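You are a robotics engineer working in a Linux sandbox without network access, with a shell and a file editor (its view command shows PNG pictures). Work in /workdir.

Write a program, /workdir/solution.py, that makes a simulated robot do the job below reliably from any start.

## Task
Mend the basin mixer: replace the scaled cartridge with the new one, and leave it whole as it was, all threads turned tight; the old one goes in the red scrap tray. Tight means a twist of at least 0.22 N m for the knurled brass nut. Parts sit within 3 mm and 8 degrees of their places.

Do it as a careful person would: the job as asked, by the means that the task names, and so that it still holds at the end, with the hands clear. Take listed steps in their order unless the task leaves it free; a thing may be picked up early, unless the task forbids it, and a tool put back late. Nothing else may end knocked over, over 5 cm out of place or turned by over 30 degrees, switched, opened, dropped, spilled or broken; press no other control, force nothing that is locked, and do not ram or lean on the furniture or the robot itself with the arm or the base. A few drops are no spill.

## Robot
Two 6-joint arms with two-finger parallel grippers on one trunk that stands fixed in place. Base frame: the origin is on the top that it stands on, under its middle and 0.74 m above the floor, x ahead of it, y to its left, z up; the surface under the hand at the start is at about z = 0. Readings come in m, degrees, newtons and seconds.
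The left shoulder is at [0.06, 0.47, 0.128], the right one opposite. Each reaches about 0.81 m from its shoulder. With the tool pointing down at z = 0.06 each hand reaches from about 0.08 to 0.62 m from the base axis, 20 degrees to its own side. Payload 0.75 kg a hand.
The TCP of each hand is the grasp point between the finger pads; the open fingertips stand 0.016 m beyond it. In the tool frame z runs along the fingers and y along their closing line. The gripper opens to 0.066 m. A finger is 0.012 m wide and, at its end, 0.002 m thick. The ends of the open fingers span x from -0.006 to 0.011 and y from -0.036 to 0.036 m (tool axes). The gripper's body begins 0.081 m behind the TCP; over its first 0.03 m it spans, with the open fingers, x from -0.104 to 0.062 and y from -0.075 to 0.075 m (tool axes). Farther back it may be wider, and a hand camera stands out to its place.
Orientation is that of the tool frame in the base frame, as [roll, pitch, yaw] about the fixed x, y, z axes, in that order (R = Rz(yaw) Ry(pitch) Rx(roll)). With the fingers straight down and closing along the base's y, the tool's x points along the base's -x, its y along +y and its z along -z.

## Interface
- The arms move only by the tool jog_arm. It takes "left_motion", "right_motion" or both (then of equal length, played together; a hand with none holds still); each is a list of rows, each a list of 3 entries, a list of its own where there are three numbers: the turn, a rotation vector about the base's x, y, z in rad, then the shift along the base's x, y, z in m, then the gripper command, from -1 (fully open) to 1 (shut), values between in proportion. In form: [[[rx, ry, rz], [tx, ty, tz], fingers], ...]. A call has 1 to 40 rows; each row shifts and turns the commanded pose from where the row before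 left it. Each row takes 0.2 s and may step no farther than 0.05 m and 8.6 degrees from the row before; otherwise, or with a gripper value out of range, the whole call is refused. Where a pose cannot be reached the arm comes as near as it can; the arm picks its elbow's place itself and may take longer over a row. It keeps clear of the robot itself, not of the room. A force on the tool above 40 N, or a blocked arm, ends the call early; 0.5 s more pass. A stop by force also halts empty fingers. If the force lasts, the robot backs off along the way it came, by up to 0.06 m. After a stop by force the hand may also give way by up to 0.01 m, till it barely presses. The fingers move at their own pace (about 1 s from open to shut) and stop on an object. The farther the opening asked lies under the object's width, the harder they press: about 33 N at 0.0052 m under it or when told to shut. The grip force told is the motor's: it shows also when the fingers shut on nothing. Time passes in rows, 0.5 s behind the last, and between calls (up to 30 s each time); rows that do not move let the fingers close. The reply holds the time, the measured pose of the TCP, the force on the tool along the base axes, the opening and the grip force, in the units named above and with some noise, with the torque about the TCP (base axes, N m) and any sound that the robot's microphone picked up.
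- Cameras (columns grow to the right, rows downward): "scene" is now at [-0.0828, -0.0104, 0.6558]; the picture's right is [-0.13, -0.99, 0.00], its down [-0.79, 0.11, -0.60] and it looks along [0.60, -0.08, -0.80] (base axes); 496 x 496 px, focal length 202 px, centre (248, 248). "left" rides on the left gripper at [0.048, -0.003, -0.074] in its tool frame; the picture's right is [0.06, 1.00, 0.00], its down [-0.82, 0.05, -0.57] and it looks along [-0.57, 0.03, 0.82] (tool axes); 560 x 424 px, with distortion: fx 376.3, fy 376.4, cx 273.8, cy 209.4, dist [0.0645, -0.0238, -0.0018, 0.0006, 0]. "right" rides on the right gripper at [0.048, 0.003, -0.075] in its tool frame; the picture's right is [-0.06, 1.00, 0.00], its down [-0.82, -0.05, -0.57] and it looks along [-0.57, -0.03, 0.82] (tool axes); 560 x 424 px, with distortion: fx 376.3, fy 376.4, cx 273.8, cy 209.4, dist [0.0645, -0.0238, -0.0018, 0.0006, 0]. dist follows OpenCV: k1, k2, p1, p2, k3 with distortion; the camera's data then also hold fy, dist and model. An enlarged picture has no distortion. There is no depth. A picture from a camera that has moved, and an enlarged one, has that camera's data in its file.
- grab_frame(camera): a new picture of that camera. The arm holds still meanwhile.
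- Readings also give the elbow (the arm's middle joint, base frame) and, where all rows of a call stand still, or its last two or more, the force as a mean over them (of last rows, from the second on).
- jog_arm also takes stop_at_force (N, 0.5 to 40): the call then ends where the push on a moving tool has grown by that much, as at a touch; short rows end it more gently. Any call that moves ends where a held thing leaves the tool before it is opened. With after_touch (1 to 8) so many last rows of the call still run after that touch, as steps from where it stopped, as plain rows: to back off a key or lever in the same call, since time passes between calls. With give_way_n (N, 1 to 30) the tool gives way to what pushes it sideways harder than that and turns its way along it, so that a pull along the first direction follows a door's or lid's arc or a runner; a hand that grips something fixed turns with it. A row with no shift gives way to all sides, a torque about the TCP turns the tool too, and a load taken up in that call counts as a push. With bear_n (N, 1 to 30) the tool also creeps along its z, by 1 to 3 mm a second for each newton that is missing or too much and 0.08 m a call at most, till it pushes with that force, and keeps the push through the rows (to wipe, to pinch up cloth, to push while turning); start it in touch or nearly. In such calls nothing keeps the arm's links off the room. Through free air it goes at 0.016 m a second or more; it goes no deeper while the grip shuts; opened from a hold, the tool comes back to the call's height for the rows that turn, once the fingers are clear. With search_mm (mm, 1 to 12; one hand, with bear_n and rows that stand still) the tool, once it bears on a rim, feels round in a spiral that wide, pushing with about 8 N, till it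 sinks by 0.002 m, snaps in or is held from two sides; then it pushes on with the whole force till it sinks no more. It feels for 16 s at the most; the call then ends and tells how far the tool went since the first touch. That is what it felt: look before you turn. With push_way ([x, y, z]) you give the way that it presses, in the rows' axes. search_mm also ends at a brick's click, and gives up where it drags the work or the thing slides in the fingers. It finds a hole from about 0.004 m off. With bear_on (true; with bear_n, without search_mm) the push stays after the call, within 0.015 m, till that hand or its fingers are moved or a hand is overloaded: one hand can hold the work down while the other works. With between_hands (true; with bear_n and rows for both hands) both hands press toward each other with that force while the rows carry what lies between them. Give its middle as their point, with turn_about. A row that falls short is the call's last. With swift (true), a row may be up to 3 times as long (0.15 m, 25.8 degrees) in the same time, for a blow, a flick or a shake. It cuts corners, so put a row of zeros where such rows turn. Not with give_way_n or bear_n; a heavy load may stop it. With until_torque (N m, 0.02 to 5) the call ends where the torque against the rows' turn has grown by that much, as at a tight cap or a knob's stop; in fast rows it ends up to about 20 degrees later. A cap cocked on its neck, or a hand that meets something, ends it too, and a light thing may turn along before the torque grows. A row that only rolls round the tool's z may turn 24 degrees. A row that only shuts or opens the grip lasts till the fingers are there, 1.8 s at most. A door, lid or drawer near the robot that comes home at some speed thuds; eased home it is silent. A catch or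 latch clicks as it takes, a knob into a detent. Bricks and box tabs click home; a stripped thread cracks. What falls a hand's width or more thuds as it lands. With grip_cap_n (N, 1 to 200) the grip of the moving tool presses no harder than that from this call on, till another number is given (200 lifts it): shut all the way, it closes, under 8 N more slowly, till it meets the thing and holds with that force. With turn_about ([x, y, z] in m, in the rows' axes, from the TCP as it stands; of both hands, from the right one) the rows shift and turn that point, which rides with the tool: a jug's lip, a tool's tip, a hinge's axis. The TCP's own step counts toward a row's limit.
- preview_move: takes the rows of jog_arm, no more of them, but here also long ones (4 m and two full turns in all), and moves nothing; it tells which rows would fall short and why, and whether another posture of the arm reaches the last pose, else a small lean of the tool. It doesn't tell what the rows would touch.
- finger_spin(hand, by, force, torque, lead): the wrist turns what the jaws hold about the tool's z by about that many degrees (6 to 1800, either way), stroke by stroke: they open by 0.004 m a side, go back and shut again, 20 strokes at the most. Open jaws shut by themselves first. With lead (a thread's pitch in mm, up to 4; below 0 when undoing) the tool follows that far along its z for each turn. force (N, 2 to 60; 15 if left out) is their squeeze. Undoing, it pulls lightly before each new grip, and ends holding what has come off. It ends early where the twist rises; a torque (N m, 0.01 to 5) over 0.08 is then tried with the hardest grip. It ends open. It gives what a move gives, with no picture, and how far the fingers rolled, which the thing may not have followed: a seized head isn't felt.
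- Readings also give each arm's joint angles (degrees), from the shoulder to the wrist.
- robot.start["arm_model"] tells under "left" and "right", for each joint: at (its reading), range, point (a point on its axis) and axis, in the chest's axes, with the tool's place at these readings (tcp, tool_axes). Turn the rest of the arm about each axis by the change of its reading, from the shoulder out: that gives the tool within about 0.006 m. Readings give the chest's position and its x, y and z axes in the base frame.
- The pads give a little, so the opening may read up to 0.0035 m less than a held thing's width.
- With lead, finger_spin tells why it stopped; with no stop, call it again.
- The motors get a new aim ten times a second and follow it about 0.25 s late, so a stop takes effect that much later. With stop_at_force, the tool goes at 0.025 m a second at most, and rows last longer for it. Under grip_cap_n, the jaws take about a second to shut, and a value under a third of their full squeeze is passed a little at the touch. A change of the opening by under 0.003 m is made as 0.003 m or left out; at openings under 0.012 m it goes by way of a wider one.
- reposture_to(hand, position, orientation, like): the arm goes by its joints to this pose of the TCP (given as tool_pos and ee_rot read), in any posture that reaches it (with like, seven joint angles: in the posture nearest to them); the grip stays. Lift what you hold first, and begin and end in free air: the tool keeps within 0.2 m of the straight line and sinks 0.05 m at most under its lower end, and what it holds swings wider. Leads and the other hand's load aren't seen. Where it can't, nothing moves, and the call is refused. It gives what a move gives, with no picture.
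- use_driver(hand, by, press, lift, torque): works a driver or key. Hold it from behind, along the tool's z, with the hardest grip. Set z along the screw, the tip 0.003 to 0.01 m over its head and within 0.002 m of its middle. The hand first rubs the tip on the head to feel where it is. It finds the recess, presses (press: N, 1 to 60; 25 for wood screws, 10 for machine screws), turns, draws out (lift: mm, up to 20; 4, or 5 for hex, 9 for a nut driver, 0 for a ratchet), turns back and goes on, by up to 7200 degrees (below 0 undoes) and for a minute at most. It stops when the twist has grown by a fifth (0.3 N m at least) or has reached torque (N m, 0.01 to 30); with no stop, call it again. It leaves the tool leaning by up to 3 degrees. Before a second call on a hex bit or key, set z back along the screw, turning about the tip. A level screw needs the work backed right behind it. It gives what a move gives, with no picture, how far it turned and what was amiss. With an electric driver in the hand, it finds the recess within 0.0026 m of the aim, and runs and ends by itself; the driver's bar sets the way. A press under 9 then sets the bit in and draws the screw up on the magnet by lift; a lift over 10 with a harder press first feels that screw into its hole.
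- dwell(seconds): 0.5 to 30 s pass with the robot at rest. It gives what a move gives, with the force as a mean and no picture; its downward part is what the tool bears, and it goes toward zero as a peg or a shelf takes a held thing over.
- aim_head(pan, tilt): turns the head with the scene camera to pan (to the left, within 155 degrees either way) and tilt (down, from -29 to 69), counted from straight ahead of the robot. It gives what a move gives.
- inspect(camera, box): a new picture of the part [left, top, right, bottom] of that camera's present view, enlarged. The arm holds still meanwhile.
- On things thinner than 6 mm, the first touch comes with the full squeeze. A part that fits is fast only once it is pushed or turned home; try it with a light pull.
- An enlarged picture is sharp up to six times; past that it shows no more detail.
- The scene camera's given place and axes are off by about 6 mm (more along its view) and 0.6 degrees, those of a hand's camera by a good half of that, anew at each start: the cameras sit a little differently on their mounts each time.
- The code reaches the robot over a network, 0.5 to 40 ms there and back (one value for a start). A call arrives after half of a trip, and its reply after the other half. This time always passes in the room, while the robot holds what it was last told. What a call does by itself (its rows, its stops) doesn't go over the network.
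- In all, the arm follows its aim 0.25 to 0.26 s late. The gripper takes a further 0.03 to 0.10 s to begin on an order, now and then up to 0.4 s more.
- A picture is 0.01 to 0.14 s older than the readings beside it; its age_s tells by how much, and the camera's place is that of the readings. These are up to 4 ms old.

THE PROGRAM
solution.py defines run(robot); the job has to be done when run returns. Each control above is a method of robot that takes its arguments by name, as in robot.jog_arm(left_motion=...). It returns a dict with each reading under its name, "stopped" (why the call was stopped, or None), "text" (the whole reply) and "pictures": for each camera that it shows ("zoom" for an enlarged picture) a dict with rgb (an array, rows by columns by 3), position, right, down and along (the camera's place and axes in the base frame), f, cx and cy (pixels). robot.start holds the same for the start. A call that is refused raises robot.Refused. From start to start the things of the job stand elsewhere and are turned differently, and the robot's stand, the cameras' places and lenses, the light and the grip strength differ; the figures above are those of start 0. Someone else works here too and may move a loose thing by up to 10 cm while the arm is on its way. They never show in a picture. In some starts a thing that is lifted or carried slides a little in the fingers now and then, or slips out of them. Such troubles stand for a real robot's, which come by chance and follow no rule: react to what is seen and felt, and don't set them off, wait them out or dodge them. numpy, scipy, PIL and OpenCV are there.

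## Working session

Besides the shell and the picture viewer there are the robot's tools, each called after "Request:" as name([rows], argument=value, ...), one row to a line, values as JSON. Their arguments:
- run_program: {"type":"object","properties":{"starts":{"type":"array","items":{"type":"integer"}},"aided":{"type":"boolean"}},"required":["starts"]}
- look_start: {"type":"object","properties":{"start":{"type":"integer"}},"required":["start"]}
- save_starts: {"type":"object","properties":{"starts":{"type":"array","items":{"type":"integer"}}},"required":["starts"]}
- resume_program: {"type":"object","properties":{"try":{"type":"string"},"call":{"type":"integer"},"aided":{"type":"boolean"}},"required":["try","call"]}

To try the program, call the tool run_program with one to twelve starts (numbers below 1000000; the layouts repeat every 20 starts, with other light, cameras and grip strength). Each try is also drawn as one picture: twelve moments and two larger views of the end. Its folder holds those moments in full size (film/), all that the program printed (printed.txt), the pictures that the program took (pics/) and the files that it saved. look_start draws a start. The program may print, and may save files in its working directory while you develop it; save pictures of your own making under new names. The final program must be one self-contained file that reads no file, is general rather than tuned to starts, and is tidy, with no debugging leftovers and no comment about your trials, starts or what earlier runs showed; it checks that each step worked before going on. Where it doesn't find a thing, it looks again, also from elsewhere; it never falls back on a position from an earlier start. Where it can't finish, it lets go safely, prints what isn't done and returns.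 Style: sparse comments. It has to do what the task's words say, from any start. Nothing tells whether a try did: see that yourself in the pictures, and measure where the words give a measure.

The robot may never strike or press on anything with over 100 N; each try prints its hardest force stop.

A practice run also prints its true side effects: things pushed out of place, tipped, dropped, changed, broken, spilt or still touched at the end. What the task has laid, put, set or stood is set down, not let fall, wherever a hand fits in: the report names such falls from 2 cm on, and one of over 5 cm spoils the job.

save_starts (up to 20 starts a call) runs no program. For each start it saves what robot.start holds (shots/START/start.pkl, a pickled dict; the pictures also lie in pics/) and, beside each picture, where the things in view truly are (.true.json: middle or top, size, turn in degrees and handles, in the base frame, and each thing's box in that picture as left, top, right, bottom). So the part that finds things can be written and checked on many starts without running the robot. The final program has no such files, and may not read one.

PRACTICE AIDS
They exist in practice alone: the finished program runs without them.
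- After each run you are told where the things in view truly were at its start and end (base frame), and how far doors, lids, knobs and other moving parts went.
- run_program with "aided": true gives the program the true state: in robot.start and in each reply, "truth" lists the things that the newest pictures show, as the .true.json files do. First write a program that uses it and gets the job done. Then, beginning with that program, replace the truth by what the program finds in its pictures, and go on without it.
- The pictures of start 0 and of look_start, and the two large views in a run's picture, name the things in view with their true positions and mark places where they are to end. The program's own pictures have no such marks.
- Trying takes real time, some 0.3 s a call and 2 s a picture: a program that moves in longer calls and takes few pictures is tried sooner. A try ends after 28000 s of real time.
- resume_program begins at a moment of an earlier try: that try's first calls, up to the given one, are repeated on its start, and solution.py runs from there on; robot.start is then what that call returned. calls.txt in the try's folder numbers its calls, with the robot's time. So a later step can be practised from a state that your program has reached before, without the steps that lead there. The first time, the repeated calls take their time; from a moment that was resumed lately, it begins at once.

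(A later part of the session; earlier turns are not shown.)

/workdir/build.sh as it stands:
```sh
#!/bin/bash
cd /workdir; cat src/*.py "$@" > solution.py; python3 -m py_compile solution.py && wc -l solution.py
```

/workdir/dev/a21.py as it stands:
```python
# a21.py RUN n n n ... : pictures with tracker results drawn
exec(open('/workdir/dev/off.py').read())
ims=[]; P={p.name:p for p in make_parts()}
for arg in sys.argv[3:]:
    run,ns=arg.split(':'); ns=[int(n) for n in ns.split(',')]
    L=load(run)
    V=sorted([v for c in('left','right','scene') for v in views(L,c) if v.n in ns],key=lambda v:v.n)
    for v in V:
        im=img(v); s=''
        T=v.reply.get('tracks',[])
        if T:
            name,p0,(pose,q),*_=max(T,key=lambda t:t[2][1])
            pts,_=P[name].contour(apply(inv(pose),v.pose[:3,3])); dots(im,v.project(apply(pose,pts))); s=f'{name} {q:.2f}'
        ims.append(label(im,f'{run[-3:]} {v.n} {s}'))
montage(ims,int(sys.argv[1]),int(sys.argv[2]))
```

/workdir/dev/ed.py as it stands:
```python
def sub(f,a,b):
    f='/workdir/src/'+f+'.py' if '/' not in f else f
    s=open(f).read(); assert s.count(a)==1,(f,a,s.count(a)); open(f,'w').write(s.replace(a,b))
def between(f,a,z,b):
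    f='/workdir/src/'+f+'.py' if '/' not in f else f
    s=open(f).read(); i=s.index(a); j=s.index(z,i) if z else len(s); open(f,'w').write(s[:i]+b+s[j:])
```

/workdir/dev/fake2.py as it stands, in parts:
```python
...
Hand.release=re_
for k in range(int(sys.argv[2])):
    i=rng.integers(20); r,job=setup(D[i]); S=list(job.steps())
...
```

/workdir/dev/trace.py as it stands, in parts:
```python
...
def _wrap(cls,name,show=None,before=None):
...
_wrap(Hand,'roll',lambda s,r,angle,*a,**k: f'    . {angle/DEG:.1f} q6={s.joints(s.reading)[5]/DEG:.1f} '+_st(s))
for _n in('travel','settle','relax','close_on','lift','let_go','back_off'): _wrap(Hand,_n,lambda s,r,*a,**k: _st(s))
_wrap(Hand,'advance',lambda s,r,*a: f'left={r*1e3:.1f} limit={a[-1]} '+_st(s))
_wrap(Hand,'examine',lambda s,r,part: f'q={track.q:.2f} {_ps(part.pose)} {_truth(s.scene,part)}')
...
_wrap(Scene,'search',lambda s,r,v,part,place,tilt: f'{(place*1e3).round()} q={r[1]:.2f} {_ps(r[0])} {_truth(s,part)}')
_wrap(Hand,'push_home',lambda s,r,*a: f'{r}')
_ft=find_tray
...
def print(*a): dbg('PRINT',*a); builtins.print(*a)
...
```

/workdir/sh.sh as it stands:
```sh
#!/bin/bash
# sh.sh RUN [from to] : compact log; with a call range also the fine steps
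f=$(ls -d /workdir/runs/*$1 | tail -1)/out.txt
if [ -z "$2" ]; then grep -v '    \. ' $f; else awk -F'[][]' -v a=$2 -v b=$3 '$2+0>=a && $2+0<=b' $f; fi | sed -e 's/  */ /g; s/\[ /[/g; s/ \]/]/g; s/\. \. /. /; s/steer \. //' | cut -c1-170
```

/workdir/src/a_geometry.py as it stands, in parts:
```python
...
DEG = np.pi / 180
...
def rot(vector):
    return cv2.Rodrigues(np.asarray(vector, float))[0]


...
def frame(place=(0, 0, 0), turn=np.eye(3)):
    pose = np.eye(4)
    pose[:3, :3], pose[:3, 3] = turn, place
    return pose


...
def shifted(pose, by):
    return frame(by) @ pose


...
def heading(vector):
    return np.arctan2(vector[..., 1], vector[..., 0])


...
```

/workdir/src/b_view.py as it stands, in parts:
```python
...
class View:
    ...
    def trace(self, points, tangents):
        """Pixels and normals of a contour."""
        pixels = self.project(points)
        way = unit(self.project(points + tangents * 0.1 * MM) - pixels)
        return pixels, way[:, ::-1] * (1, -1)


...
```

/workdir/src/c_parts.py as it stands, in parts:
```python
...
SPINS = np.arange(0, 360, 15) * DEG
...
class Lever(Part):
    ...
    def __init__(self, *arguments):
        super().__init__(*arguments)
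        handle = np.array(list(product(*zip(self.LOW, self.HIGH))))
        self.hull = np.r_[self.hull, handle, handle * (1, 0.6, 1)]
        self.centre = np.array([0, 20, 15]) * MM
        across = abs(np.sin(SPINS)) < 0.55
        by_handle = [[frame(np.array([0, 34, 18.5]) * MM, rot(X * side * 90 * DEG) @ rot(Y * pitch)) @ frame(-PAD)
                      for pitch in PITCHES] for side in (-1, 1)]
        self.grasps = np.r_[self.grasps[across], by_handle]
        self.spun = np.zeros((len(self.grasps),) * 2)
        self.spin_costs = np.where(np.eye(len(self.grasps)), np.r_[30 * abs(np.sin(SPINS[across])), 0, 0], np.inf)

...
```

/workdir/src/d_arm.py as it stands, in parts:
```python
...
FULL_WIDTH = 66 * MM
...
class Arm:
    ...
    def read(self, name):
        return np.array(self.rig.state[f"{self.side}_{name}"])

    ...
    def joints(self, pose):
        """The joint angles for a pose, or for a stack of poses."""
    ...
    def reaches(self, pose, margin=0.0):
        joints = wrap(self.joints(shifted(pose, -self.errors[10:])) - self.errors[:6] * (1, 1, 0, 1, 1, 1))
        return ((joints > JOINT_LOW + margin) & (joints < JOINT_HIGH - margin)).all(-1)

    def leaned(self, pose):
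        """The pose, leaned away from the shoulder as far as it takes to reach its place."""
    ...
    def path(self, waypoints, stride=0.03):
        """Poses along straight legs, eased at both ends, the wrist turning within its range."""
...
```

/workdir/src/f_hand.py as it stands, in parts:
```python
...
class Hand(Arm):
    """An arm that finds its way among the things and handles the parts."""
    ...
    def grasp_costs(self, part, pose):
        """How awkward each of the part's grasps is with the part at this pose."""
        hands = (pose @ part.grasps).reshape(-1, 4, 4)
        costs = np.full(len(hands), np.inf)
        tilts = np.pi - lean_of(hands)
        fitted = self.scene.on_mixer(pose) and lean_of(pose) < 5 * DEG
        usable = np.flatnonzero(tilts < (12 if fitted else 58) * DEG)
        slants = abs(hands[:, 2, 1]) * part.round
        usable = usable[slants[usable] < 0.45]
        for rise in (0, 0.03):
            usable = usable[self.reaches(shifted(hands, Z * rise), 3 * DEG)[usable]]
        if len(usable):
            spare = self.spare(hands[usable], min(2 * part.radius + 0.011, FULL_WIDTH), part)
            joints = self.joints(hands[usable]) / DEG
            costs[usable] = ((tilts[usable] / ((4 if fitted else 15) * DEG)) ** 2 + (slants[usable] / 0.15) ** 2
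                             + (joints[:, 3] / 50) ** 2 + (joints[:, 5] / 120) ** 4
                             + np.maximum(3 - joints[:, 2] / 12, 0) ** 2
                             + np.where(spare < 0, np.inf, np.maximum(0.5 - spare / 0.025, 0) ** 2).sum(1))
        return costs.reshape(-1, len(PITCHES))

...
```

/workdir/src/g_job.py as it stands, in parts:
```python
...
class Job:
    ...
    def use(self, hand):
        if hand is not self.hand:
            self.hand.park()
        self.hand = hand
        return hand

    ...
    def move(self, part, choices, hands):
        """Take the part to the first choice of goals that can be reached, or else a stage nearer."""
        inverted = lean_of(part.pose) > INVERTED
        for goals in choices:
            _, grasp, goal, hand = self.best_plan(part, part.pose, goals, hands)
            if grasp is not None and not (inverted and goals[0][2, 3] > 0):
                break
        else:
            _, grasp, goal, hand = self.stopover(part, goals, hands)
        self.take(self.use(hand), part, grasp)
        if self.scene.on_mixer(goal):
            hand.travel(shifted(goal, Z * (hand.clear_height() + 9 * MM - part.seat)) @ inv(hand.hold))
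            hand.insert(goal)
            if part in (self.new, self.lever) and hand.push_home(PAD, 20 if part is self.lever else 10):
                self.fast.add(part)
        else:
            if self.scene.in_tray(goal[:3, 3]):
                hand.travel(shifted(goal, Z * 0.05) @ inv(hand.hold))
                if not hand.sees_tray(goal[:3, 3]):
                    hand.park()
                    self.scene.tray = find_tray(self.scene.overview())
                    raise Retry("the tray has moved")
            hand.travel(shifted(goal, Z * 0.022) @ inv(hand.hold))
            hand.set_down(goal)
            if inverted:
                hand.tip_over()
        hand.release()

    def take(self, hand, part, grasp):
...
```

```bash
cd /workdir && python3 - <<'E'
exec(open('dev/ed.py').read())
sub('f_hand','''        for rise in (0, 0.03):
            usable = usable[self.reaches(shifted(hands, Z * rise), 3 * DEG)[usable]]
        if len(usable):
            spare = self.spare(hands[usable], min(2 * part.radius + 0.011, FULL_WIDTH), part)
''','''        backed_off = hands @ frame(-Z * 0.04)
        for poses in (hands, backed_off, shifted(hands, Z * 0.03)):
            usable = usable[self.reaches(poses, (0 if poses is backed_off else 3) * DEG)[usable]]
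        if len(usable):
            width = min(2 * part.radius + 0.011, FULL_WIDTH)
            spare = np.minimum(*(self.spare(poses[usable], width, part) for poses in (hands, backed_off)))
''')
sub('g_job','''        self.take(self.use(hand), part, grasp)
''','''        self.take(self.use(hand), part, grasp)
        goal = goal @ frame(turn=rot(Z * heading((grasp @ hand.hold)[:, 0]) * part.round))
''')
E
(timeout 560 python3 dev/fake.py $(seq 0 19) > /tmp/f1.txt 2>&1 &) ; timeout 550 python3 dev/fake2.py 2 4 | cut -c1-230; sleep 20; cut -c1-330 /tmp/f1.txt | sed -e 's/([^)]*)//g'
```

```text
16 lever 180 gap35 7s L:lev(0.01,0.26)t40r-15 tip 85->0 t55 padz 9 rel0 L:lev(0.37,0.18)t0r-102 rel0
16 lever 90 gap31 5s L:lev(0.14,0.16)t5r-53 rel35 L:lev(0.12,0.26)t0r50 rel0
16 lever 270 gap14 9s R:lev(0.07,-0.00)t20r66 rel35 L:lev(0.11,0.20)t0r-24 rel0
16 cover 180 gap27 4s L:cov(0.31,0.16)t55r140 tip 85->0 t40 padz 6 rel0 L:cov(0.31,0.24)t0r-12 rel0
16 nut 180 gap35 11s L:nut(0.10,0.04)t40r-19 FAILED there is no free way at [-0.1511 -0.0131  0.0085]
16 cover 90 gap30 4s L:cov(0.10,0.23)t45r31 rel0 L:cov(0.34,0.18)t0r-45 rel0
5 lever 180 gap34 6s L:lev(0.10,0.15)t40r-57 tip 85->0 t55 padz 9 rel0 L:lev(0.10,0.21)t0r-81 rel0
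5 lever 90 gap35 5s L:lev(0.06,0.26)t25r102 rel35 L:lev(0.11,0.23)t0r-14 rel0
5 lever 270 gap25 5s L:lev(0.19,0.20)t30r57 rel35 L:lev(0.15,0.25)t0r-2 rel0
5 cover 180 gap35 4s L:cov(0.44,0.23)t45r36 tip 85->0 t50 padz 6 rel0 L:cov(0.46,0.24)t0r-30 rel0
5 nut 180 gap16 5s L:nut(0.27,0.20)t40r54 tip 85->0 t55 padz 6 rel0 L:nut(0.37,0.27)t0r-62 [room -2 0/70 pt94/104 load=False [0.401 0.301 0.039] 0.1s] rel0
5 cover 90 gap3 23s FAILED the cover is out of reach at [-0.0723  0.045   0.0266]
5 lever 180 gap15 7s L:lev(0.32,0.21)t40r-63 [room 1 0/74 pt47/156 load=True [0.341 0.233 0.035] 1.4s] tip 85->0 t55 padz 9 rel0 L:lev(0.40,0.27)t0r-90 rel0
5 lever 90 gap5 8s L:lev(0.40,0.08)t0r-5 [room 2 0/77 pt82/156 load=True [0.41  0.063 0.047] 2.3s] rel35 L:lev(0.15,0.23)t0r54 [room 2 0/36 pt96/104 load=False [0.127 0.215 0.047] 0.0s] rel0
5 lever 270 gap35 5s L:lev(0.09,0.23)t25r17 rel35 L:lev(0.11,0.20)t0r-24 rel0
5 cover 180 gap17 4s L:cov(0.36,0.20)t55r142 tip 85->0 t40 padz 6 rel0 L:cov(0.40,0.24)t0r-34 rel0
5 nut 180 gap35 6s L:nut(0.14,0.06)t40r16 tip 85->0 t55 padz 5 rel0 L:nut(0.19,0.12)t0r50 rel0
5 cover 90 gap13 4s L:cov(0.23,0.25)t45r33 rel0 L:cov(0.40,0.24)t0r-64 rel0
12 lever 180 gap35 5s L:lev(0.18,0.21)t40r43 FAILED there is no free way at [-0.0705  0.1585  0.012 ]
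12 lever 90 gap6 5s L:lev(0.17,0.12)t10r-23 rel35 L:lev(0.09,0.23)t0r41 rel0
12 lever 270 gap35 6s L:lev(0.04,0.18)t25r39 rel35 L:lev(0.39,0.07)t0r12 rel0
12 cover 180 gap27 5s L:cov(0.31,0.16)t45r-30 tip 85->0 t50 padz 7 rel0 L:cov(0.37,0.15)t0r29 rel0
12 nut 180 gap17 11s L:nut(0.12,0.15)t55r-147 FAILED there is no free way at [-0.1331  0.1042  0.0085]
12 cover 90 gap12 21s FAILED the cover is out of reach at [-0.1036  0.1866  0.0264]
```

```bash
cd /workdir && cut -c1-400 /tmp/f1.txt | sed -e 's/([^)]*)//g'; pgrep -f fake.py; python3 - <<'E'
exec(open('dev/ed.py').read())
sub('dev/trace.py',"'let_go','back_off')","'let_go','back_off','tip_over')")
sub('dev/trace.py',"_wrap(Hand,'push_home',lambda s,r,*a: f'{r}')","_wrap(Hand,'push_home',lambda s,r,*a: f'{r}'); _wrap(Hand,'sees_tray',lambda s,r,*a: f'{r}')")
sub('dev/trace.py',"limit={a[-1]} ","limit={a[4]} ")
E
./build.sh dev/harness.py dev/trace.py
```

```text
4947
4952
1729 solution.py
```

Request:
run_program(starts=[140,141,144,145,146,147,149,150,152,153,154,155], aided=true)

```text
start 140: the program ran to its end; ended at 595 s after 283 calls; force stops 0; side effects: none; picture: runs/021_start140/film.png
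truly, at the start (base frame, m): new cartridge middle [0.222, 0.197, 0.035], turned 33.0 degrees; chrome cover middle [0.305, 0.1, 0.138], turned -90.0 degrees; mixer lever middle [0.305, 0.135, 0.167], turned -90.0 degrees; red scrap tray top [0.325, -0.084, 0.004], turned 122.0 degrees; mixer leaflet middle [0.592, 0.207, 0.133], turned -75.0 degrees; red scrap tray middle [0.325, -0.084, 0.014], turned 122.0 degrees
truly, at the end (base frame, m): new cartridge middle [0.222, 0.197, 0.035], turned 33.0 degrees; chrome cover middle [0.305, 0.1, 0.138], turned -90.0 degrees; mixer lever middle [0.305, 0.135, 0.167], turned -90.0 degrees; red scrap tray top [0.325, -0.084, 0.004], turned 122.0 degrees
The lever: the fingers met something; trying again.
The lever: the fingers met something; trying again.
The lever: the fingers met something; trying again.
The lever: the fingers met something; trying again.
The lever: the fingers met something; trying again.
The lever: the fingers met something; trying again.
The lever: the fingers met something; trying again.
The lever: the fingers met something; trying again.
The lever: the fingers met something; trying again.
The lever: the fingers met something; trying again.
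The lever: the fingers met something; trying again.
The lever: the fingers met something; trying again.
The lever: the fingers met something; trying again.
The lever: the fingers met something; trying again.
Stopped: too many mishaps with the lever. Not done: take off the lever; take off the cover; take off the nut; put the old cartridge in the tray; fit the new cartridge; fit the nut; fit the cover; fit the lever; check the tray and clear the hands.

start 141: the program ran to its end; ended at 680 s after 291 calls; force stops 0; side effects: none; picture: runs/021_start141/film.png
truly, at the start (base frame, m): new cartridge middle [0.224, -0.046, 0.035], turned -108.0 degrees; chrome cover middle [0.255, 0.1, 0.138], turned -90.0 degrees; mixer lever middle [0.255, 0.134, 0.167], turned -90.0 degrees; red scrap tray top [0.317, -0.141, 0.004], turned 6.0 degrees; red scrap tray middle [0.317, -0.141, 0.014], turned 6.0 degrees; mixer leaflet middle [0.595, 0.071, 0.133], turned -72.0 degrees
truly, at the end (base frame, m): new cartridge middle [0.224, -0.046, 0.035], turned -108.0 degrees; chrome cover middle [0.255, 0.1, 0.138], turned -90.0 degrees; mixer lever middle [0.255, 0.134, 0.167], turned -90.0 degrees; red scrap tray top [0.317, -0.141, 0.004], turned 6.0 degrees; red scrap tray middle [0.317, -0.141, 0.014], turned 6.0 degrees
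The lever: the fingers met something; trying again.
The lever: the fingers met something; trying again.
The lever: the fingers met something; trying again.
The lever: the fingers met something; trying again.
The lever: the fingers met something; trying again.
The lever: the fingers met something; trying again.
The lever: the fingers met something; trying again.
The lever: the fingers met something; trying again.
The lever: the fingers met something; trying again.
The lever: the fingers met something; trying again.
The lever: the fingers met something; trying again.
The lever: the fingers met something; trying again.
The lever: the fingers met something; trying again.
The lever: the fingers met something; trying again.
Stopped: too many mishaps with the lever. Not done: take off the lever; take off the cover; take off the nut; put the old cartridge in the tray; fit the new cartridge; fit the nut; fit the cover; fit the lever; check the tray and clear the hands.

start 144: the program ran to its end; ended at 692 s after 292 calls; force stops 0; side effects: none; picture: runs/021_start144/film.png
truly, at the start (base frame, m): new cartridge middle [0.321, -0.055, 0.035], turned 108.0 degrees; chrome cover middle [0.205, 0.1, 0.138], turned -90.0 degrees; mixer lever middle [0.205, 0.134, 0.167], turned -90.0 degrees; red scrap tray top [0.296, -0.193, 0.004], turned -87.0 degrees; red scrap tray middle [0.296, -0.193, 0.014], turned -87.0 degrees; mixer leaflet middle [0.527, 0.071, 0.133], turned -108.0 degrees
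truly, at the end (base frame, m): new cartridge middle [0.321, -0.055, 0.035], turned 108.0 degrees; chrome cover middle [0.205, 0.1, 0.138], turned -90.0 degrees; mixer lever middle [0.205, 0.134, 0.167], turned -90.0 degrees; red scrap tray top [0.296, -0.193, 0.004], turned -87.0 degrees; red scrap tray middle [0.296, -0.193, 0.014], turned -87.0 degrees
The lever: the fingers met something; trying again.
The lever: the fingers met something; trying again.
The lever: the fingers met something; trying again.
The lever: the fingers met something; trying again.
The lever: the fingers met something; trying again.
The lever: the fingers met something; trying again.
The lever: the fingers met something; trying again.
The lever: the fingers met something; trying again.
The lever: the fingers met something; trying again.
The lever: the fingers met something; trying again.
The lever: the fingers met something; trying again.
The lever: the fingers met something; trying again.
The lever: the fingers met something; trying again.
The lever: the fingers met something; trying again.
Stopped: too many mishaps with the lever. Not done: take off the lever; take off the cover; take off the nut; put the old cartridge in the tray; fit the new cartridge; fit the nut; fit the cover; fit the lever; check the tray and clear the hands.

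start 145: the program ran to its end; ended at 671 s after 282 calls; force stops 0; side effects: none; picture: runs/021_start145/film.png
truly, at the start (base frame, m): new cartridge middle [0.238, -0.097, 0.035], turned -151.0 degrees; chrome cover middle [0.305, 0.1, 0.138], turned -90.0 degrees; mixer lever middle [0.305, 0.134, 0.167], turned -90.0 degrees; red scrap tray top [0.429, -0.086, 0.004], turned -7.0 degrees; red scrap tray middle [0.429, -0.086, 0.014], turned -7.0 degrees; mixer leaflet middle [0.629, 0.199, 0.133], turned -89.0 degrees
truly, at the end (base frame, m): new cartridge middle [0.238, -0.097, 0.035], turned -151.0 degrees; chrome cover middle [0.305, 0.1, 0.138], turned -90.0 degrees; mixer lever middle [0.305, 0.134, 0.167], turned -90.0 degrees; red scrap tray top [0.429, -0.086, 0.004], turned -7.0 degrees
The lever: the fingers met something; trying again.
The lever: the fingers met something; trying again.
The lever: the fingers met something; trying again.
The lever: the fingers met something; trying again.
The lever: the fingers met something; trying again.
The lever: the fingers met something; trying again.
The lever: the fingers met something; trying again.
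The lever: the fingers met something; trying again.
The lever: the fingers met something; trying again.
The lever: the fingers met something; trying again.
The lever: the fingers met something; trying again.
The lever: the fingers met something; trying again.
The lever: the fingers met something; trying again.
The lever: the fingers met something; trying again.
Stopped: too many mishaps with the lever. Not done: take off the lever; take off the cover; take off the nut; put the old cartridge in the tray; fit the new cartridge; fit the nut; fit the cover; fit the lever; check the tray and clear the hands.

start 146: the program ran to its end; ended at 685 s after 284 calls; force stops 0; side effects: none; picture: runs/021_start146/film.png
truly, at the start (base frame, m): new cartridge middle [0.242, -0.127, 0.035], turned 173.0 degrees; chrome cover middle [0.255, 0.05, 0.138], turned -90.0 degrees; mixer lever middle [0.255, 0.084, 0.167], turned -90.0 degrees; red scrap tray top [0.127, -0.015, 0.004], turned 94.0 degrees; mixer leaflet middle [0.516, -0.078, 0.133], turned -109.0 degrees; red scrap tray middle [0.127, -0.015, 0.014], turned 94.0 degrees
truly, at the end (base frame, m): new cartridge middle [0.242, -0.127, 0.035], turned 173.0 degrees; chrome cover middle [0.255, 0.05, 0.138], turned -90.0 degrees; mixer lever middle [0.255, 0.084, 0.167], turned -90.0 degrees; red scrap tray top [0.127, -0.015, 0.004], turned 94.0 degrees
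The lever: the fingers met something; trying again.
The lever: the fingers met something; trying again.
The lever: the fingers met something; trying again.
The lever: the fingers met something; trying again.
The lever: the fingers met something; trying again.
The lever: the fingers met something; trying again.
The lever: the fingers met something; trying again.
The lever: the fingers met something; trying again.
The lever: the fingers met something; trying again.
The lever: the fingers met something; trying again.
The lever: the fingers met something; trying again.
The lever: the fingers met something; trying again.
The lever: the fingers met something; trying again.
The lever: the fingers met something; trying again.
Stopped: too many mishaps with the lever. Not done: take off the lever; take off the cover; take off the nut; put the old cartridge in the tray; fit the new cartridge; fit the nut; fit the cover; fit the lever; check the tray and clear the hands.

start 147: the program ran to its end; ended at 668 s after 281 calls; force stops 0; side effects: none; picture: runs/021_start147/film.png
truly, at the start (base frame, m): new cartridge middle [0.169, -0.193, 0.035], turned 16.0 degrees; chrome cover middle [0.305, 0.1, 0.138], turned -90.0 degrees; mixer lever middle [0.305, 0.134, 0.167], turned -90.0 degrees; red scrap tray top [0.393, -0.067, 0.004], turned 84.0 degrees; red scrap tray middle [0.393, -0.067, 0.014], turned 84.0 degrees; mixer leaflet middle [0.668, 0.108, 0.133], turned -93.0 degrees
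truly, at the end (base frame, m): new cartridge middle [0.169, -0.193, 0.035], turned 16.0 degrees; chrome cover middle [0.305, 0.1, 0.138], turned -90.0 degrees; mixer lever middle [0.305, 0.134, 0.167], turned -90.0 degrees; red scrap tray top [0.393, -0.067, 0.004], turned 84.0 degrees
The lever: the fingers met something; trying again.
The lever: the fingers met something; trying again.
The lever: the fingers met something; trying again.
The lever: the fingers met something; trying again.
The lever: the fingers met something; trying again.
The lever: the fingers met something; trying again.
The lever: the fingers met something; trying again.
The lever: the fingers met something; trying again.
The lever: the fingers met something; trying again.
The lever: the fingers met something; trying again.
The lever: the fingers met something; trying again.
The lever: the fingers met something; trying again.
The lever: the fingers met something; trying again.
The lever: the fingers met something; trying again.
Stopped: too many mishaps with the lever. Not done: take off the lever; take off the cover; take off the nut; put the old cartridge in the tray; fit the new cartridge; fit the nut; fit the cover; fit the lever; check the tray and clear the hands.

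start 149: the program ran to its end; ended at 689 s after 293 calls; force stops 0; side effects: none; picture: runs/021_start149/film.png
truly, at the start (base frame, m): new cartridge middle [0.148, 0.006, 0.035], turned -120.0 degrees; chrome cover middle [0.255, 0.1, 0.138], turned -90.0 degrees; mixer lever middle [0.255, 0.135, 0.167], turned -90.0 degrees; red scrap tray top [0.292, -0.121, 0.004], turned -65.0 degrees; mixer leaflet middle [0.528, -0.01, 0.133], turned -89.0 degrees; red scrap tray middle [0.292, -0.121, 0.014], turned -65.0 degrees
truly, at the end (base frame, m): new cartridge middle [0.148, 0.006, 0.035], turned -120.0 degrees; chrome cover middle [0.255, 0.1, 0.138], turned -90.0 degrees; mixer lever middle [0.255, 0.135, 0.167], turned -90.0 degrees; red scrap tray top [0.292, -0.121, 0.004], turned -65.0 degrees
The lever: the fingers met something; trying again.
The lever: the fingers met something; trying again.
The lever: the fingers met something; trying again.
The lever: the fingers met something; trying again.
The lever: the fingers met something; trying again.
The lever: the fingers met something; trying again.
The lever: the fingers met something; trying again.
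The lever: the fingers met something; trying again.
The lever: the fingers met something; trying again.
The lever: the fingers met something; trying again.
The lever: the fingers met something; trying again.
The lever: the fingers met something; trying again.
The lever: the fingers met something; trying again.
The lever: the fingers met something; trying again.
Stopped: too many mishaps with the lever. Not done: take off the lever; take off the cover; take off the nut; put the old cartridge in the tray; fit the new cartridge; fit the nut; fit the cover; fit the lever; check the tray and clear the hands.

start 150: the program ran to its end; ended at 640 s after 294 calls; force stops 0; side effects: none; picture: runs/021_start150/film.png
truly, at the start (base frame, m): new cartridge middle [0.324, 0.224, 0.035], turned -108.0 degrees; chrome cover middle [0.255, 0.15, 0.138], turned -90.0 degrees; mixer lever middle [0.255, 0.185, 0.167], turned -90.0 degrees; red scrap tray top [0.354, 0.002, 0.004], turned -115.0 degrees
truly, at the end (base frame, m): new cartridge middle [0.324, 0.224, 0.035], turned -108.0 degrees; chrome cover middle [0.255, 0.15, 0.138], turned -90.0 degrees; mixer lever middle [0.255, 0.185, 0.167], turned -90.0 degrees; red scrap tray top [0.354, 0.002, 0.004], turned -115.0 degrees
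The lever: the fingers met something; trying again.
The lever: the fingers met something; trying again.
The lever: the fingers met something; trying again.
The lever: the fingers met something; trying again.
The lever: the fingers met something; trying again.
The lever: the fingers met something; trying again.
The lever: the fingers met something; trying again.
The lever: the fingers met something; trying again.
The lever: the fingers met something; trying again.
The lever: the fingers met something; trying again.
The lever: the fingers met something; trying again.
The lever: the fingers met something; trying again.
The lever: the fingers met something; trying again.
The lever: the fingers met something; trying again.
Stopped: too many mishaps with the lever. Not done: take off the lever; take off the cover; take off the nut; put the old cartridge in the tray; fit the new cartridge; fit the nut; fit the cover; fit the lever; check the tray and clear the hands.

start 152: the program ran to its end; ended at 658 s after 280 calls; force stops 0; side effects: none; picture: runs/021_start152/film.png
truly, at the start (base frame, m): new cartridge middle [0.159, -0.109, 0.035], turned -164.0 degrees; chrome cover middle [0.255, 0.05, 0.138], turned -90.0 degrees; mixer lever middle [0.255, 0.084, 0.167], turned -90.0 degrees; red scrap tray top [0.347, -0.141, 0.004], turned -68.0 degrees; red scrap tray middle [0.347, -0.141, 0.014], turned -68.0 degrees; mixer leaflet middle [0.617, -0.06, 0.133], turned -76.0 degrees
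truly, at the end (base frame, m): new cartridge middle [0.159, -0.109, 0.035], turned -164.0 degrees; chrome cover middle [0.255, 0.05, 0.138], turned -90.0 degrees; mixer lever middle [0.255, 0.084, 0.167], turned -90.0 degrees; red scrap tray top [0.347, -0.141, 0.004], turned -68.0 degrees; red scrap tray middle [0.347, -0.141, 0.014], turned -68.0 degrees
The lever: the fingers met something; trying again.
The lever: the fingers met something; trying again.
The lever: the fingers met something; trying again.
The lever: the fingers met something; trying again.
The lever: the fingers met something; trying again.
The lever: the fingers met something; trying again.
The lever: the fingers met something; trying again.
The lever: the fingers met something; trying again.
The lever: the fingers met something; trying again.
The lever: the fingers met something; trying again.
The lever: the fingers met something; trying again.
The lever: the fingers met something; trying again.
The lever: the fingers met something; trying again.
The lever: the fingers met something; trying again.
Stopped: too many mishaps with the lever. Not done: take off the lever; take off the cover; take off the nut; put the old cartridge in the tray; fit the new cartridge; fit the nut; fit the cover; fit the lever; check the tray and clear the hands.

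start 153: the program ran to its end; ended at 672 s after 281 calls; force stops 0; side effects: none; picture: runs/021_start153/film.png
truly, at the start (base frame, m): new cartridge middle [0.198, 0.016, 0.035], turned 28.0 degrees; chrome cover middle [0.305, 0.1, 0.138], turned -90.0 degrees; mixer lever middle [0.305, 0.135, 0.167], turned -90.0 degrees; red scrap tray top [0.446, -0.044, 0.004], turned 67.0 degrees; red scrap tray middle [0.446, -0.044, 0.014], turned 67.0 degrees; mixer leaflet middle [0.654, 0.121, 0.133], turned -91.0 degrees
truly, at the end (base frame, m): new cartridge middle [0.198, 0.016, 0.035], turned 28.0 degrees; chrome cover middle [0.305, 0.1, 0.138], turned -90.0 degrees; mixer lever middle [0.305, 0.135, 0.167], turned -90.0 degrees; red scrap tray top [0.446, -0.044, 0.004], turned 67.0 degrees
The lever: the fingers met something; trying again.
The lever: the fingers met something; trying again.
The lever: the fingers met something; trying again.
The lever: the fingers met something; trying again.
The lever: the fingers met something; trying again.
The lever: the fingers met something; trying again.
The lever: the fingers met something; trying again.
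The lever: the fingers met something; trying again.
The lever: the fingers met something; trying again.
The lever: the fingers met something; trying again.
The lever: the fingers met something; trying again.
The lever: the fingers met something; trying again.
The lever: the fingers met something; trying again.
The lever: the fingers met something; trying again.
Stopped: too many mishaps with the lever. Not done: take off the lever; take off the cover; take off the nut; put the old cartridge in the tray; fit the new cartridge; fit the nut; fit the cover; fit the lever; check the tray and clear the hands.

start 154: the program ran to its end; ended at 631 s after 258 calls; force stops 3, the hardest at 51 N; side effects: none; picture: runs/021_start154/film.png
truly, at the start (base frame, m): new cartridge middle [0.416, -0.12, 0.035], turned 13.0 degrees; chrome cover middle [0.305, 0.0, 0.138], turned -90.0 degrees; mixer lever middle [0.305, 0.034, 0.167], turned -90.0 degrees; red scrap tray top [0.277, -0.188, 0.004], turned -106.0 degrees; red scrap tray middle [0.277, -0.188, 0.014], turned -106.0 degrees; mixer leaflet middle [0.609, -0.002, 0.133], turned -87.0 degrees
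truly, at the end (base frame, m): new cartridge middle [0.416, -0.12, 0.035], turned 13.0 degrees; chrome cover middle [0.305, 0.0, 0.138], turned -90.0 degrees; mixer lever middle [0.305, 0.034, 0.167], turned -90.0 degrees; red scrap tray top [0.277, -0.188, 0.004], turned -106.0 degrees; red scrap tray middle [0.277, -0.188, 0.014], turned -106.0 degrees
The lever: the fingers met something; trying again.
The lever: the fingers met something; trying again.
The lever: the arm was stopped; trying again.
The lever: the fingers met something; trying again.
The lever: the fingers met something; trying again.
The lever: the arm was stopped; trying again.
The lever: the fingers met something; trying again.
The lever: the fingers met something; trying again.
The lever: the fingers met something; trying again.
The lever: the fingers met something; trying again.
The lever: the arm was stopped; trying again.
The lever: the fingers met something; trying again.
The lever: the fingers met something; trying again.
The lever: the fingers met something; trying again.
Stopped: too many mishaps with the lever. Not done: take off the lever; take off the cover; take off the nut; put the old cartridge in the tray; fit the new cartridge; fit the nut; fit the cover; fit the lever; check the tray and clear the hands.

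start 155: the program ran to its end; ended at 676 s after 262 calls; force stops 0; side effects: none; picture: runs/021_start155/film.png
truly, at the start (base frame, m): new cartridge middle [0.383, -0.25, 0.035], turned -8.0 degrees; chrome cover middle [0.305, 0.05, 0.138], turned -90.0 degrees; mixer lever middle [0.305, 0.084, 0.167], turned -90.0 degrees; red scrap tray top [0.246, -0.107, 0.004], turned 159.0 degrees; red scrap tray middle [0.246, -0.107, 0.014], turned 159.0 degrees; mixer leaflet middle [0.601, 0.08, 0.133], turned -106.0 degrees
truly, at the end (base frame, m): new cartridge middle [0.383, -0.25, 0.035], turned -8.0 degrees; chrome cover middle [0.305, 0.05, 0.138], turned -90.0 degrees; mixer lever middle [0.305, 0.084, 0.167], turned -90.0 degrees; red scrap tray top [0.246, -0.107, 0.004], turned 159.0 degrees
The lever: the fingers met something; trying again.
The lever: the fingers met something; trying again.
The lever: the fingers met something; trying again.
The lever: the fingers met something; trying again.
The lever: the fingers met something; trying again.
The lever: the fingers met something; trying again.
The lever: the fingers met something; trying again.
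The lever: the fingers met something; trying again.
The lever: the fingers met something; trying again.
The lever: the fingers met something; trying again.
The lever: the fingers met something; trying again.
The lever: the fingers met something; trying again.
The lever: the fingers met something; trying again.
The lever: the fingers met something; trying again.
Stopped: too many mishaps with the lever. Not done: take off the lever; take off the cover; take off the nut; put the old cartridge in the tray; fit the new cartridge; fit the nut; fit the cover; fit the lever; check the tray and clear the hands.
```

```bash
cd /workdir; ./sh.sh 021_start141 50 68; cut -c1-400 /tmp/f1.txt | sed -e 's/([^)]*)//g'
```

```text
[50] travel F=[-1.2 4.4 -2.4] Tz=0.0 w=54.1 pad=[256.6 106.1 201.7] tilt=0.4 
[52] examine q=0.92 [255. 102.7 152.3] lean 2.3 yaw 2.7 TRUE c=[256.4 137.5 167.] foot=0.153 tilt=0 yaw=-90.0 
[54] miss=[0.8 2.3 -0.1] step=0.0 at=[255.5 102. 188.9] F=[0.9 -1.7 1.9] w=54.1 
[55] miss=[0.6 1.6 -0.1] step=0.0 at=[255.8 104.2 188.8] F=[-1.5 2. -1.2] w=54.1 
[56] miss=[0.3 -0.6 0.] step=0.0 at=[255.8 104.3 188.8] F=[-1.7 2.7 -1.7] w=54.1 
[57] miss=[0.3 -0.7 0.] step=0.0 at=[255.8 104.2 188.8] F=[-1.1 0.7 0.2] w=54.1 
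[58] miss=[0.3 -0.6 0.] step=0.0 at=[255.9 104.2 188.8] F=[-1.9 2.8 -0.6] w=54.1 
[59] miss=[0.2 -0.6 0.] step=0.0 at=[257. 102.7 188.8] F=[0. -0.1 1.8] w=54.1 
[59] settle F=[0. -0.1 1.8] Tz=0.0 w=54.1 pad=[257. 102.7 188.8] tilt=1.5 
[60] miss=[-0.6 0.6 0.] step=3.2 at=[257.5 102.6 187.5] F=[0.9 -0.9 1.2] w=54.1 
[61] miss=[-1. 0.7 0.] step=2.7 at=[256.9 103.3 186.4] F=[0.4 -0.9 2.5] w=54.1 
[62] miss=[-0.6 0.2 0.] step=3.6 at=[256.5 104.1 181.1] F=[0.9 -1.8 2.7] w=54.1 
[63] miss=[-0.4 -0.5 0.] step=3.6 at=[256.7 103.8 181.] F=[-0.1 0.6 10.6] w=54.7 
[64] miss=[-0. -0. 0.] step=2.5 at=[256.6 103.9 181.1] F=[1.1 -0.9 11.8] w=54.4 
[64] advance left=20.4 limit=9 F=[1.1 -0.9 11.8] Tz=0.08 w=54.4 pad=[256.6 103.9 181.1] tilt=1.6 
[64] ! reach_for Retry the fingers met something
[64] PRINT The lever: the fingers met something; trying again.
[65] relax F=[0.5 1.8 -0.2] Tz=-0.01 w=54.1 pad=[256.3 104.5 181.1] tilt=1.5 
[67] back_off F=[-2.4 4.3 -2.5] Tz=-0.02 w=66.0 pad=[255. 104.6 214.8] tilt=1.6 
[67] let_go F=[-2.4 4.3 -2.5] Tz=-0.02 w=66.0 pad=[255. 104.6 214.8] tilt=1.6 
[68] travel F=[0.2 -1.1 -3.3] Tz=0.01 w=66.0 pad=[276.7 469.4 284.8] tilt=0.4 
0 [6, 8] 372 1380 5s L:levt10r-47 L:covt0r18 L:nutt0r3 L:oldt5r-69 L:newt0r60 L:nutt0r1 L:nutt0r-0 L:covt0r11 L:levt10r-36 [room -3 0/28 pt7/104 load=False [0.3   0.103 0.191] 0.0s]
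1 [5, 8] 388 1519 12s L:levt0r117 L:covt0r27 L:nutt0r-47 L:oldt0r12 R:oldt0r26 L:newt0r3 L:nutt0r-44 L:nutt0r0 L:covt0r12 L:levt0r114
2 [6, 8] 430 1642 21s L:levt0r121 L:covt5r1 L:nutt0r31 L:oldt0r1 R:oldt0r8 R:newt0r16 L:newt0r-13 L:nutt0r18 L:nutt0r-0 L:covt5r15 L:levt0r112
3 [6, 8] 386 1528 11s L:levt0r124 L:covt0r19 L:nutt0r-56 L:oldt0r4 R:oldt0r-15 L:newt0r-19 L:nutt0r-45 L:nutt0r0 L:covt0r2 L:levt0r122
4 [5, 8] 399 1574 13s L:levt0r111 L:covt0r-68 L:nutt0r6 L:oldt0r6 R:oldt0r40 L:newt5r-4 L:nutt0r35 L:nutt0r-0 L:covt0r-31 L:levt0r99
5 [6, 8] 402 1543 13s L:levt5r-58 L:covt0r-70 L:nutt0r34 L:oldt0r5 R:oldt0r15 L:newt5r3 L:nutt0r25 L:nutt0r-0 L:covt0r-52 L:levt5r-70
6 [6, 8] 381 1523 10s L:levt0r113 L:covt5r25 L:nutt0r-66 L:oldt0r39 L:newt15r2 L:newt0r11 L:nutt0r-67 L:nutt0r-0 L:covt5r40 L:levt0r102
7 [6, 8] 432 1747 17s L:levt0r123 L:covt5r-69 L:nutt0r18 L:oldt0r-12 R:oldt0r5 R:newt0r-6 L:newt0r-13 L:nutt0r14 L:nutt0r0 L:covt5r-125 L:levt0r114
8 [5, 8] 366 1376 6s L:levt0r-72 L:covt0r2 L:nutt0r-12 L:oldt5r3 L:newt0r-6 L:nutt0r41 [room 1 32/33 pt59/104 load=False [0.341 0.358 0.051] 0.5s] [room 1 0/31 pt59/140 load=True [0.341 0.358 0.039] 0.3s] L:nutt0r-0 L:covt0r22 L:levt0r-40 [room -2 0/31 pt7/104 load=False [0.162 0.153 0.191] 0.0s]
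9 [5, 8] 390 1527 25s L:levt5r115 L:covt0r28 L:nutt0r-46 L:oldt0r14 R:oldt0r-18 L:newt0r-4 L:nutt0r-23 L:nutt0r-0 L:covt0r14 L:levt5r112
10 [5, 8] 371 1337 5s L:levt0r-59 L:covt0r-59 L:nutt0r15 L:oldt0r1 L:newt0r-58 L:nutt0r11 L:nutt0r0 L:covt0r-92 L:levt0r-81 [room -2 0/26 pt7/104 load=False [0.258 0.149 0.191] 0.0s]
11 [5, 8] 431 1576 15s L:levt5r-54 L:covt5r9 L:nutt0r38 L:oldt0r-22 R:oldt0r26 R:newt0r6 L:newt0r-9 L:nutt0r29 L:nutt0r0 L:covt5r32 L:levt5r-68 [room -2 0/26 pt7/104 load=False [0.312 0.152 0.192] 0.0s]
12 [6, 8] 378 1602 6s L:levt0r114 L:covt0r-65 L:nutt0r25 R:oldt5r-6 L:newt5r-5 L:nutt0r5 L:nutt0r0 L:covt0r-125 L:levt0r109
13 [6, 8] 402 1501 11s L:levt5r-58 L:covt0r-70 L:nutt0r34 L:oldt0r5 R:oldt0r46 L:newt0r-13 L:nutt0r25 L:nutt0r-0 L:covt0r-52 L:levt5r-70
14 [6, 8] 369 1409 4s R:levt0r-119 R:covt0r-15 R:nutt0r0 R:oldt0r15 R:newt0r-1 R:nutt0r28 R:nutt0r-0 R:covt0r0 R:levt0r-107
15 [6, 8] 384 1600 9s L:levt0r121 L:covt5r1 L:nutt5r-72 L:oldt5r17 R:newt0r-56 L:newt0r1 L:nutt0r-67 L:nutt0r-0 L:covt5r15 L:levt0r112
16 [6, 8] 404 1671 10s L:levt0r115 L:covt0r-65 L:nutt0r25 R:oldt5r-5 R:newt0r5 L:newt0r8 L:nutt0r6 L:nutt0r0 L:covt0r-125 L:levt0r110
17 [5, 8] 402 1639 22s L:levt0r122 L:covt0r-57 L:nutt0r17 L:oldt0r3 R:oldt0r29 L:newt0r-13 L:nutt0r17 L:nutt0r-0 L:covt0r-128 L:levt0r116
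18 [6, 8] 400 1469 16s L:levt5r-58 L:covt0r-56 L:nutt0r19 L:oldt0r4 R:oldt0r29 L:newt0r5 L:nutt0r20 L:nutt0r-0 L:covt0r-37 L:levt5r-70
19 [6, 8] 374 1415 5s L:levt0r123 L:covt0r-56 L:nutt0r18 L:oldt10r4 L:newt0r-12 L:nutt0r19 L:nutt0r0 L:covt0r-37 L:levt0r117
```

```bash
cd /workdir && python3 - <<'E'
exec(open('dev/ed.py').read())
sub('c_parts',"        across = abs(np.sin(SPINS)) < 0.55\n","        skews = abs(np.cos(SPINS))\n")
sub('c_parts',"self.grasps[across], by_handle]","self.grasps[skews < 0.55], by_handle]")
sub('c_parts',"30 * abs(np.sin(SPINS[across]))","30 * skews[skews < 0.55]")
E
(timeout 200 python3 -u dev/fake.py 0 1 14 8 > /tmp/f1.txt 2>&1 &) ; timeout 400 python3 -u dev/fake2.py 2 4 | cut -c1-200; cut -c1-330 /tmp/f1.txt | sed -e 's/([^)]*)//g'; ./build.sh dev/harness.py dev/trace.py
```

```text
16 lever 180 gap35 4s L:lev(0.01,0.26)t40r19 FAILED there is no free way at [-0.2411  0.2146  0.012 ]
16 lever 90 gap31 3s L:lev(0.14,0.16)t5r-53 rel35 L:lev(0.12,0.26)t0r-39 rel0
16 lever 270 gap14 4s FAILED the lever is out of reach at [-0.1842 -0.0498  0.0189]
16 cover 180 gap27 4s L:cov(0.31,0.16)t55r140 tip 85->0 t40 padz 6 rel0 L:cov(0.31,0.24)t0r-12 rel0
16 nut 180 gap35 12s L:nut(0.10,0.04)t40r-19 FAILED there is no free way at [-0.1511 -0.0131  0.0085]
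16 cover 90 gap30 4s L:cov(0.10,0.23)t45r31 rel0 L:cov(0.34,0.18)t0r-45 rel0
5 lever 180 gap34 4s L:lev(0.10,0.15)t55r-146 tip 85->0 t40 padz 9 rel0 L:lev(0.10,0.21)t0r10 [room -14 0/13 pt86/104 load=False [0.1   0.165 0.082] 0.0s] rel0
5 lever 90 gap35 3s L:lev(0.06,0.26)t0r-42 rel35 L:lev(0.12,0.26)t0r-39 rel0
5 lever 270 gap25 3s L:lev(0.19,0.20)t0r10 rel35 L:lev(0.11,0.23)t0r66 rel0
5 cover 180 gap35 4s L:cov(0.44,0.23)t45r36 tip 85->0 t50 padz 6 rel0 L:cov(0.46,0.24)t0r-30 rel0
5 nut 180 gap16 5s L:nut(0.27,0.20)t40r54 tip 85->0 t55 padz 6 rel0 L:nut(0.37,0.27)t0r-62 [room -2 0/70 pt94/104 load=False [0.401 0.301 0.039] 0.1s] rel0
5 cover 90 gap3 22s FAILED the cover is out of reach at [-0.0723  0.045   0.0266]
5 lever 180 gap15 6s L:lev(0.32,0.21)t55r145 [room -0 43/72 pt60/156 load=True [0.247 0.307 0.103] 0.6s] tip 85->11 t40 padz 11 rel11 L:lev(0.16,0.24)t0r22 rel0
5 lever 90 gap5 6s L:lev(0.40,0.08)t0r-5 [room 2 0/77 pt82/156 load=True [0.41  0.063 0.047] 2.2s] rel35 L:lev(0.15,0.23)t0r-36 [room 2 0/54 pt96/104 load=False [0.127 0.215 0.047] 0.0s] rel0
5 lever 270 gap35 3s L:lev(0.09,0.23)t0r103 rel35 L:lev(0.11,0.23)t0r66 rel0
5 cover 180 gap17 4s L:cov(0.36,0.20)t55r142 tip 85->0 t40 padz 6 rel0 L:cov(0.40,0.24)t0r-34 rel0
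5 nut 180 gap35 6s L:nut(0.14,0.06)t40r16 tip 85->0 t55 padz 5 rel0 L:nut(0.19,0.12)t0r50 rel0
5 cover 90 gap13 4s L:cov(0.23,0.25)t45r33 rel0 L:cov(0.40,0.24)t0r-64 rel0
12 lever 180 gap35 5s L:lev(0.18,0.21)t40r-53 [room 3 64/65 pt88/104 load=False [0.188 0.235 0.066] 0.3s] tip 85->0 t55 padz 9 rel0 L:lev(0.40,0.18)t5r112 rel0
12 lever 90 gap6 3s L:lev(0.17,0.12)t10r-23 rel35 L:lev(0.09,0.23)t0r-48 rel0
12 lever 270 gap35 4s L:lev(0.04,0.18)t0r-31 rel35 L:lev(0.38,0.27)t0r55 rel0
12 cover 180 gap27 5s L:cov(0.31,0.16)t45r-30 tip 85->0 t50 padz 7 rel0 L:cov(0.37,0.15)t0r29 rel0
12 nut 180 gap17 10s L:nut(0.12,0.15)t55r-147 FAILED there is no free way at [-0.1331  0.1042  0.0085]
12 cover 90 gap12 22s FAILED the cover is out of reach at [-0.1036  0.1866  0.0264]
0 [6, 8] 372 1374 4s L:levt5r34 L:covt0r18 L:nutt0r3 L:oldt5r-69 L:newt0r60 L:nutt0r1 L:nutt0r-0 L:covt0r11 L:levt5r55
1 [5, 8] 390 1474 11s L:levt5r29 L:covt0r27 L:nutt0r-47 L:oldt0r12 R:oldt0r26 L:newt0r3 L:nutt0r-44 L:nutt0r0 L:covt0r12 L:levt5r29
14 [6, 8] 369 1360 4s R:levt5r-30 R:covt0r-15 R:nutt0r0 R:oldt0r15 R:newt0r-1 R:nutt0r28 R:nutt0r-0 R:covt0r0 R:levt5r-20
8 [5, 8] 370 1414 5s L:levt10r20 L:covt0r2 L:nutt0r-12 L:oldt5r3 L:newt0r-6 L:nutt0r41 [room 1 32/33 pt59/104 load=False [0.341 0.358 0.051] 0.4s] [room 1 0/31 pt59/140 load=True [0.341 0.358 0.039] 0.2s] L:nutt0r-0 L:covt0r22 L:lev(0.25,0.33
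1729 solution.py
```

```bash
cd /workdir && cat > /tmp/dbg.py <<'E'
import sys; sys.argv=['x','2','1']
src=open('/workdir/dev/fake2.py').read()
src=src.replace("for k in range(int(sys.argv[2])):","""_ro2=Hand.route
def ro2(s,goal):
    try: return _ro2(s,goal)
    except Retry:
        E=np.array([s.pose,s.leaned(goal)]); M=s.spare(E,s.width); print('ends',E[:,:3,3],s.joints(E)/DEG,M.min(1),M.argmin(1),M.shape)
        for z in (.06,.15,.25):
            W=[E[0],shifted(E[0],Z*(z-E[0][2,3])),shifted(E[1],Z*(z-E[1][2,3])),E[1]]
            for a,b in zip(W,W[1:]):
                P=np.array(s.path([a,b])); M=s.spare(P,s.width); J=s.joints(P)/DEG
                print(z,len(P),round(M.min(),3),np.unravel_index(M.argmin(),M.shape),s.reaches(P,-5*DEG).all(),J.min(0).round(),J.max(0).round())
        raise
Hand.route=ro2
for k in range(int(sys.argv[2])):""")
exec(src)
E
python3 /tmp/dbg.py 2>&1 | sed 's/np.int64//g' | cut -c1-200
```

```text
ends [[ 0.13    0.0906  0.0406]
 [-0.0126  0.2507  0.0663]] [[ -79.5013   25.6476   97.3527   -0.1155   56.4909   10.9835]
 [-123.054    20.9174  109.4925   17.1379   86.4801   20.4298]] [0.0106 0.0387] [0 0] (2, 104)
0.06 2 0.014 ((1), (70)) True [-80.  24.  96.  -0.  58.  11.] [-80.  25.  97.  -0.  60.  11.]
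0.06 25 -0.019 ((6), (86)) True [-123.   17.   96.    0.   60.   11.] [-80.  24. 110.  19.  85.  20.]
0.06 1 0.039 ((0), (0)) True [-123.   21.  109.   17.   86.   20.] [-123.   21.  109.   17.   86.   20.]
0.15 6 0.014 ((0), (70)) True [-80.  18.  86.  -0.  58.  11.] [-80.  25.  97.  -0.  76.  11.]
0.15 26 -0.016 ((6), (86)) True [-123.   10.   86.    0.   76.   11.] [-80.  17. 102.  18. 102.  25.]
0.15 5 0.039 ((4), (0)) True [-123.   13.  103.   17.   86.   20.] [-123.   21.  109.   17.  100.   25.]
0.25 11 0.014 ((0), (0)) True [-80.  16.  68.  -0.  57.  11.] [-80.  25.  97.  -0.  95.  11.]
0.25 28 -0.012 ((7), (86)) True [-123.    6.   69.    0.   95.   11.] [-80.  16.  88.  20. 120.  32.]
0.25 10 0.039 ((9), (0)) True [-123.    7.   89.   17.   86.   20.] [-123.   21.  109.   20.  119.   31.]
16 lever 180 gap35 4s L:lev(0.01,0.26)t40r19 FAILED there is no free way at [-0.2411  0.2146  0.012 ]
16 lever 90 gap31 3s L:lev(0.14,0.16)t5r-53 rel35 L:lev(0.12,0.26)t0r-39 rel0
16 lever 270 gap14 4s FAILED the lever is out of reach at [-0.1842 -0.0498  0.0189]
16 cover 180 gap27 4s L:cov(0.31,0.16)t55r140 tip 85->0 t40 padz 6 rel0 L:cov(0.31,0.24)t0r-12 rel0
ends [[0.1049 0.0278 0.0284]
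 [0.121  0.1141 0.055 ]] [[ -79.0252   64.1265   41.3188  -12.5475  112.5273  -19.0335]
 [-107.2556   26.6167  114.1003   64.9795   64.7571 -135.6008]] [0.0073 0.022 ] [81 98] (2, 140)
0.06 2 0.008 ((0), (81)) True [-79.  62.  39. -13. 115. -20.] [-79.  63.  40. -13. 117. -20.]
0.06 66 -0.047 ((29), (92)) True [-107.   26.   39.  -13.   65. -135.] [-79.  62. 114.  65. 117. -20.]
0.06 1 0.022 ((0), (98)) True [-107.   27.  114.   65.   65. -136.] [-107.   27.  114.   65.   65. -136.]
0.15 7 0.008 ((0), (81)) True [-79.  54.  34. -14. 113. -21.] [-79.  64.  41. -13. 123. -19.]
0.15 62 -0.042 ((27), (92)) True [-107.   14.   34.  -14.   73. -118.] [-79.  54. 108.  59. 124. -20.]
0.15 5 0.022 ((4), (98)) True [-107.   15.  109.   59.   65. -136.] [-107.   27.  114.   65.   73. -120.]
0.25 12 0.008 ((0), (81)) True [-79.  44.  29. -16. 113. -20.] [-78.  64.  41. -13. 124. -16.]
0.25 58 -0.034 ((25), (92)) True [-107.    7.   28.  -16.   84. -102.] [-78.  44.  97.  55. 124. -16.]
0.25 11 0.022 ((10), (98)) True [-107.    7.   97.   56.   65. -136.] [-107.   27.  114.   65.   84. -102.]
16 nut 180 gap35 14s L:nut(0.10,0.04)t40r-19 FAILED there is no free way at [-0.1511 -0.0131  0.0085]
16 cover 90 gap30 4s L:cov(0.10,0.23)t45r31 rel0 L:cov(0.34,0.18)t0r-45 rel0
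```

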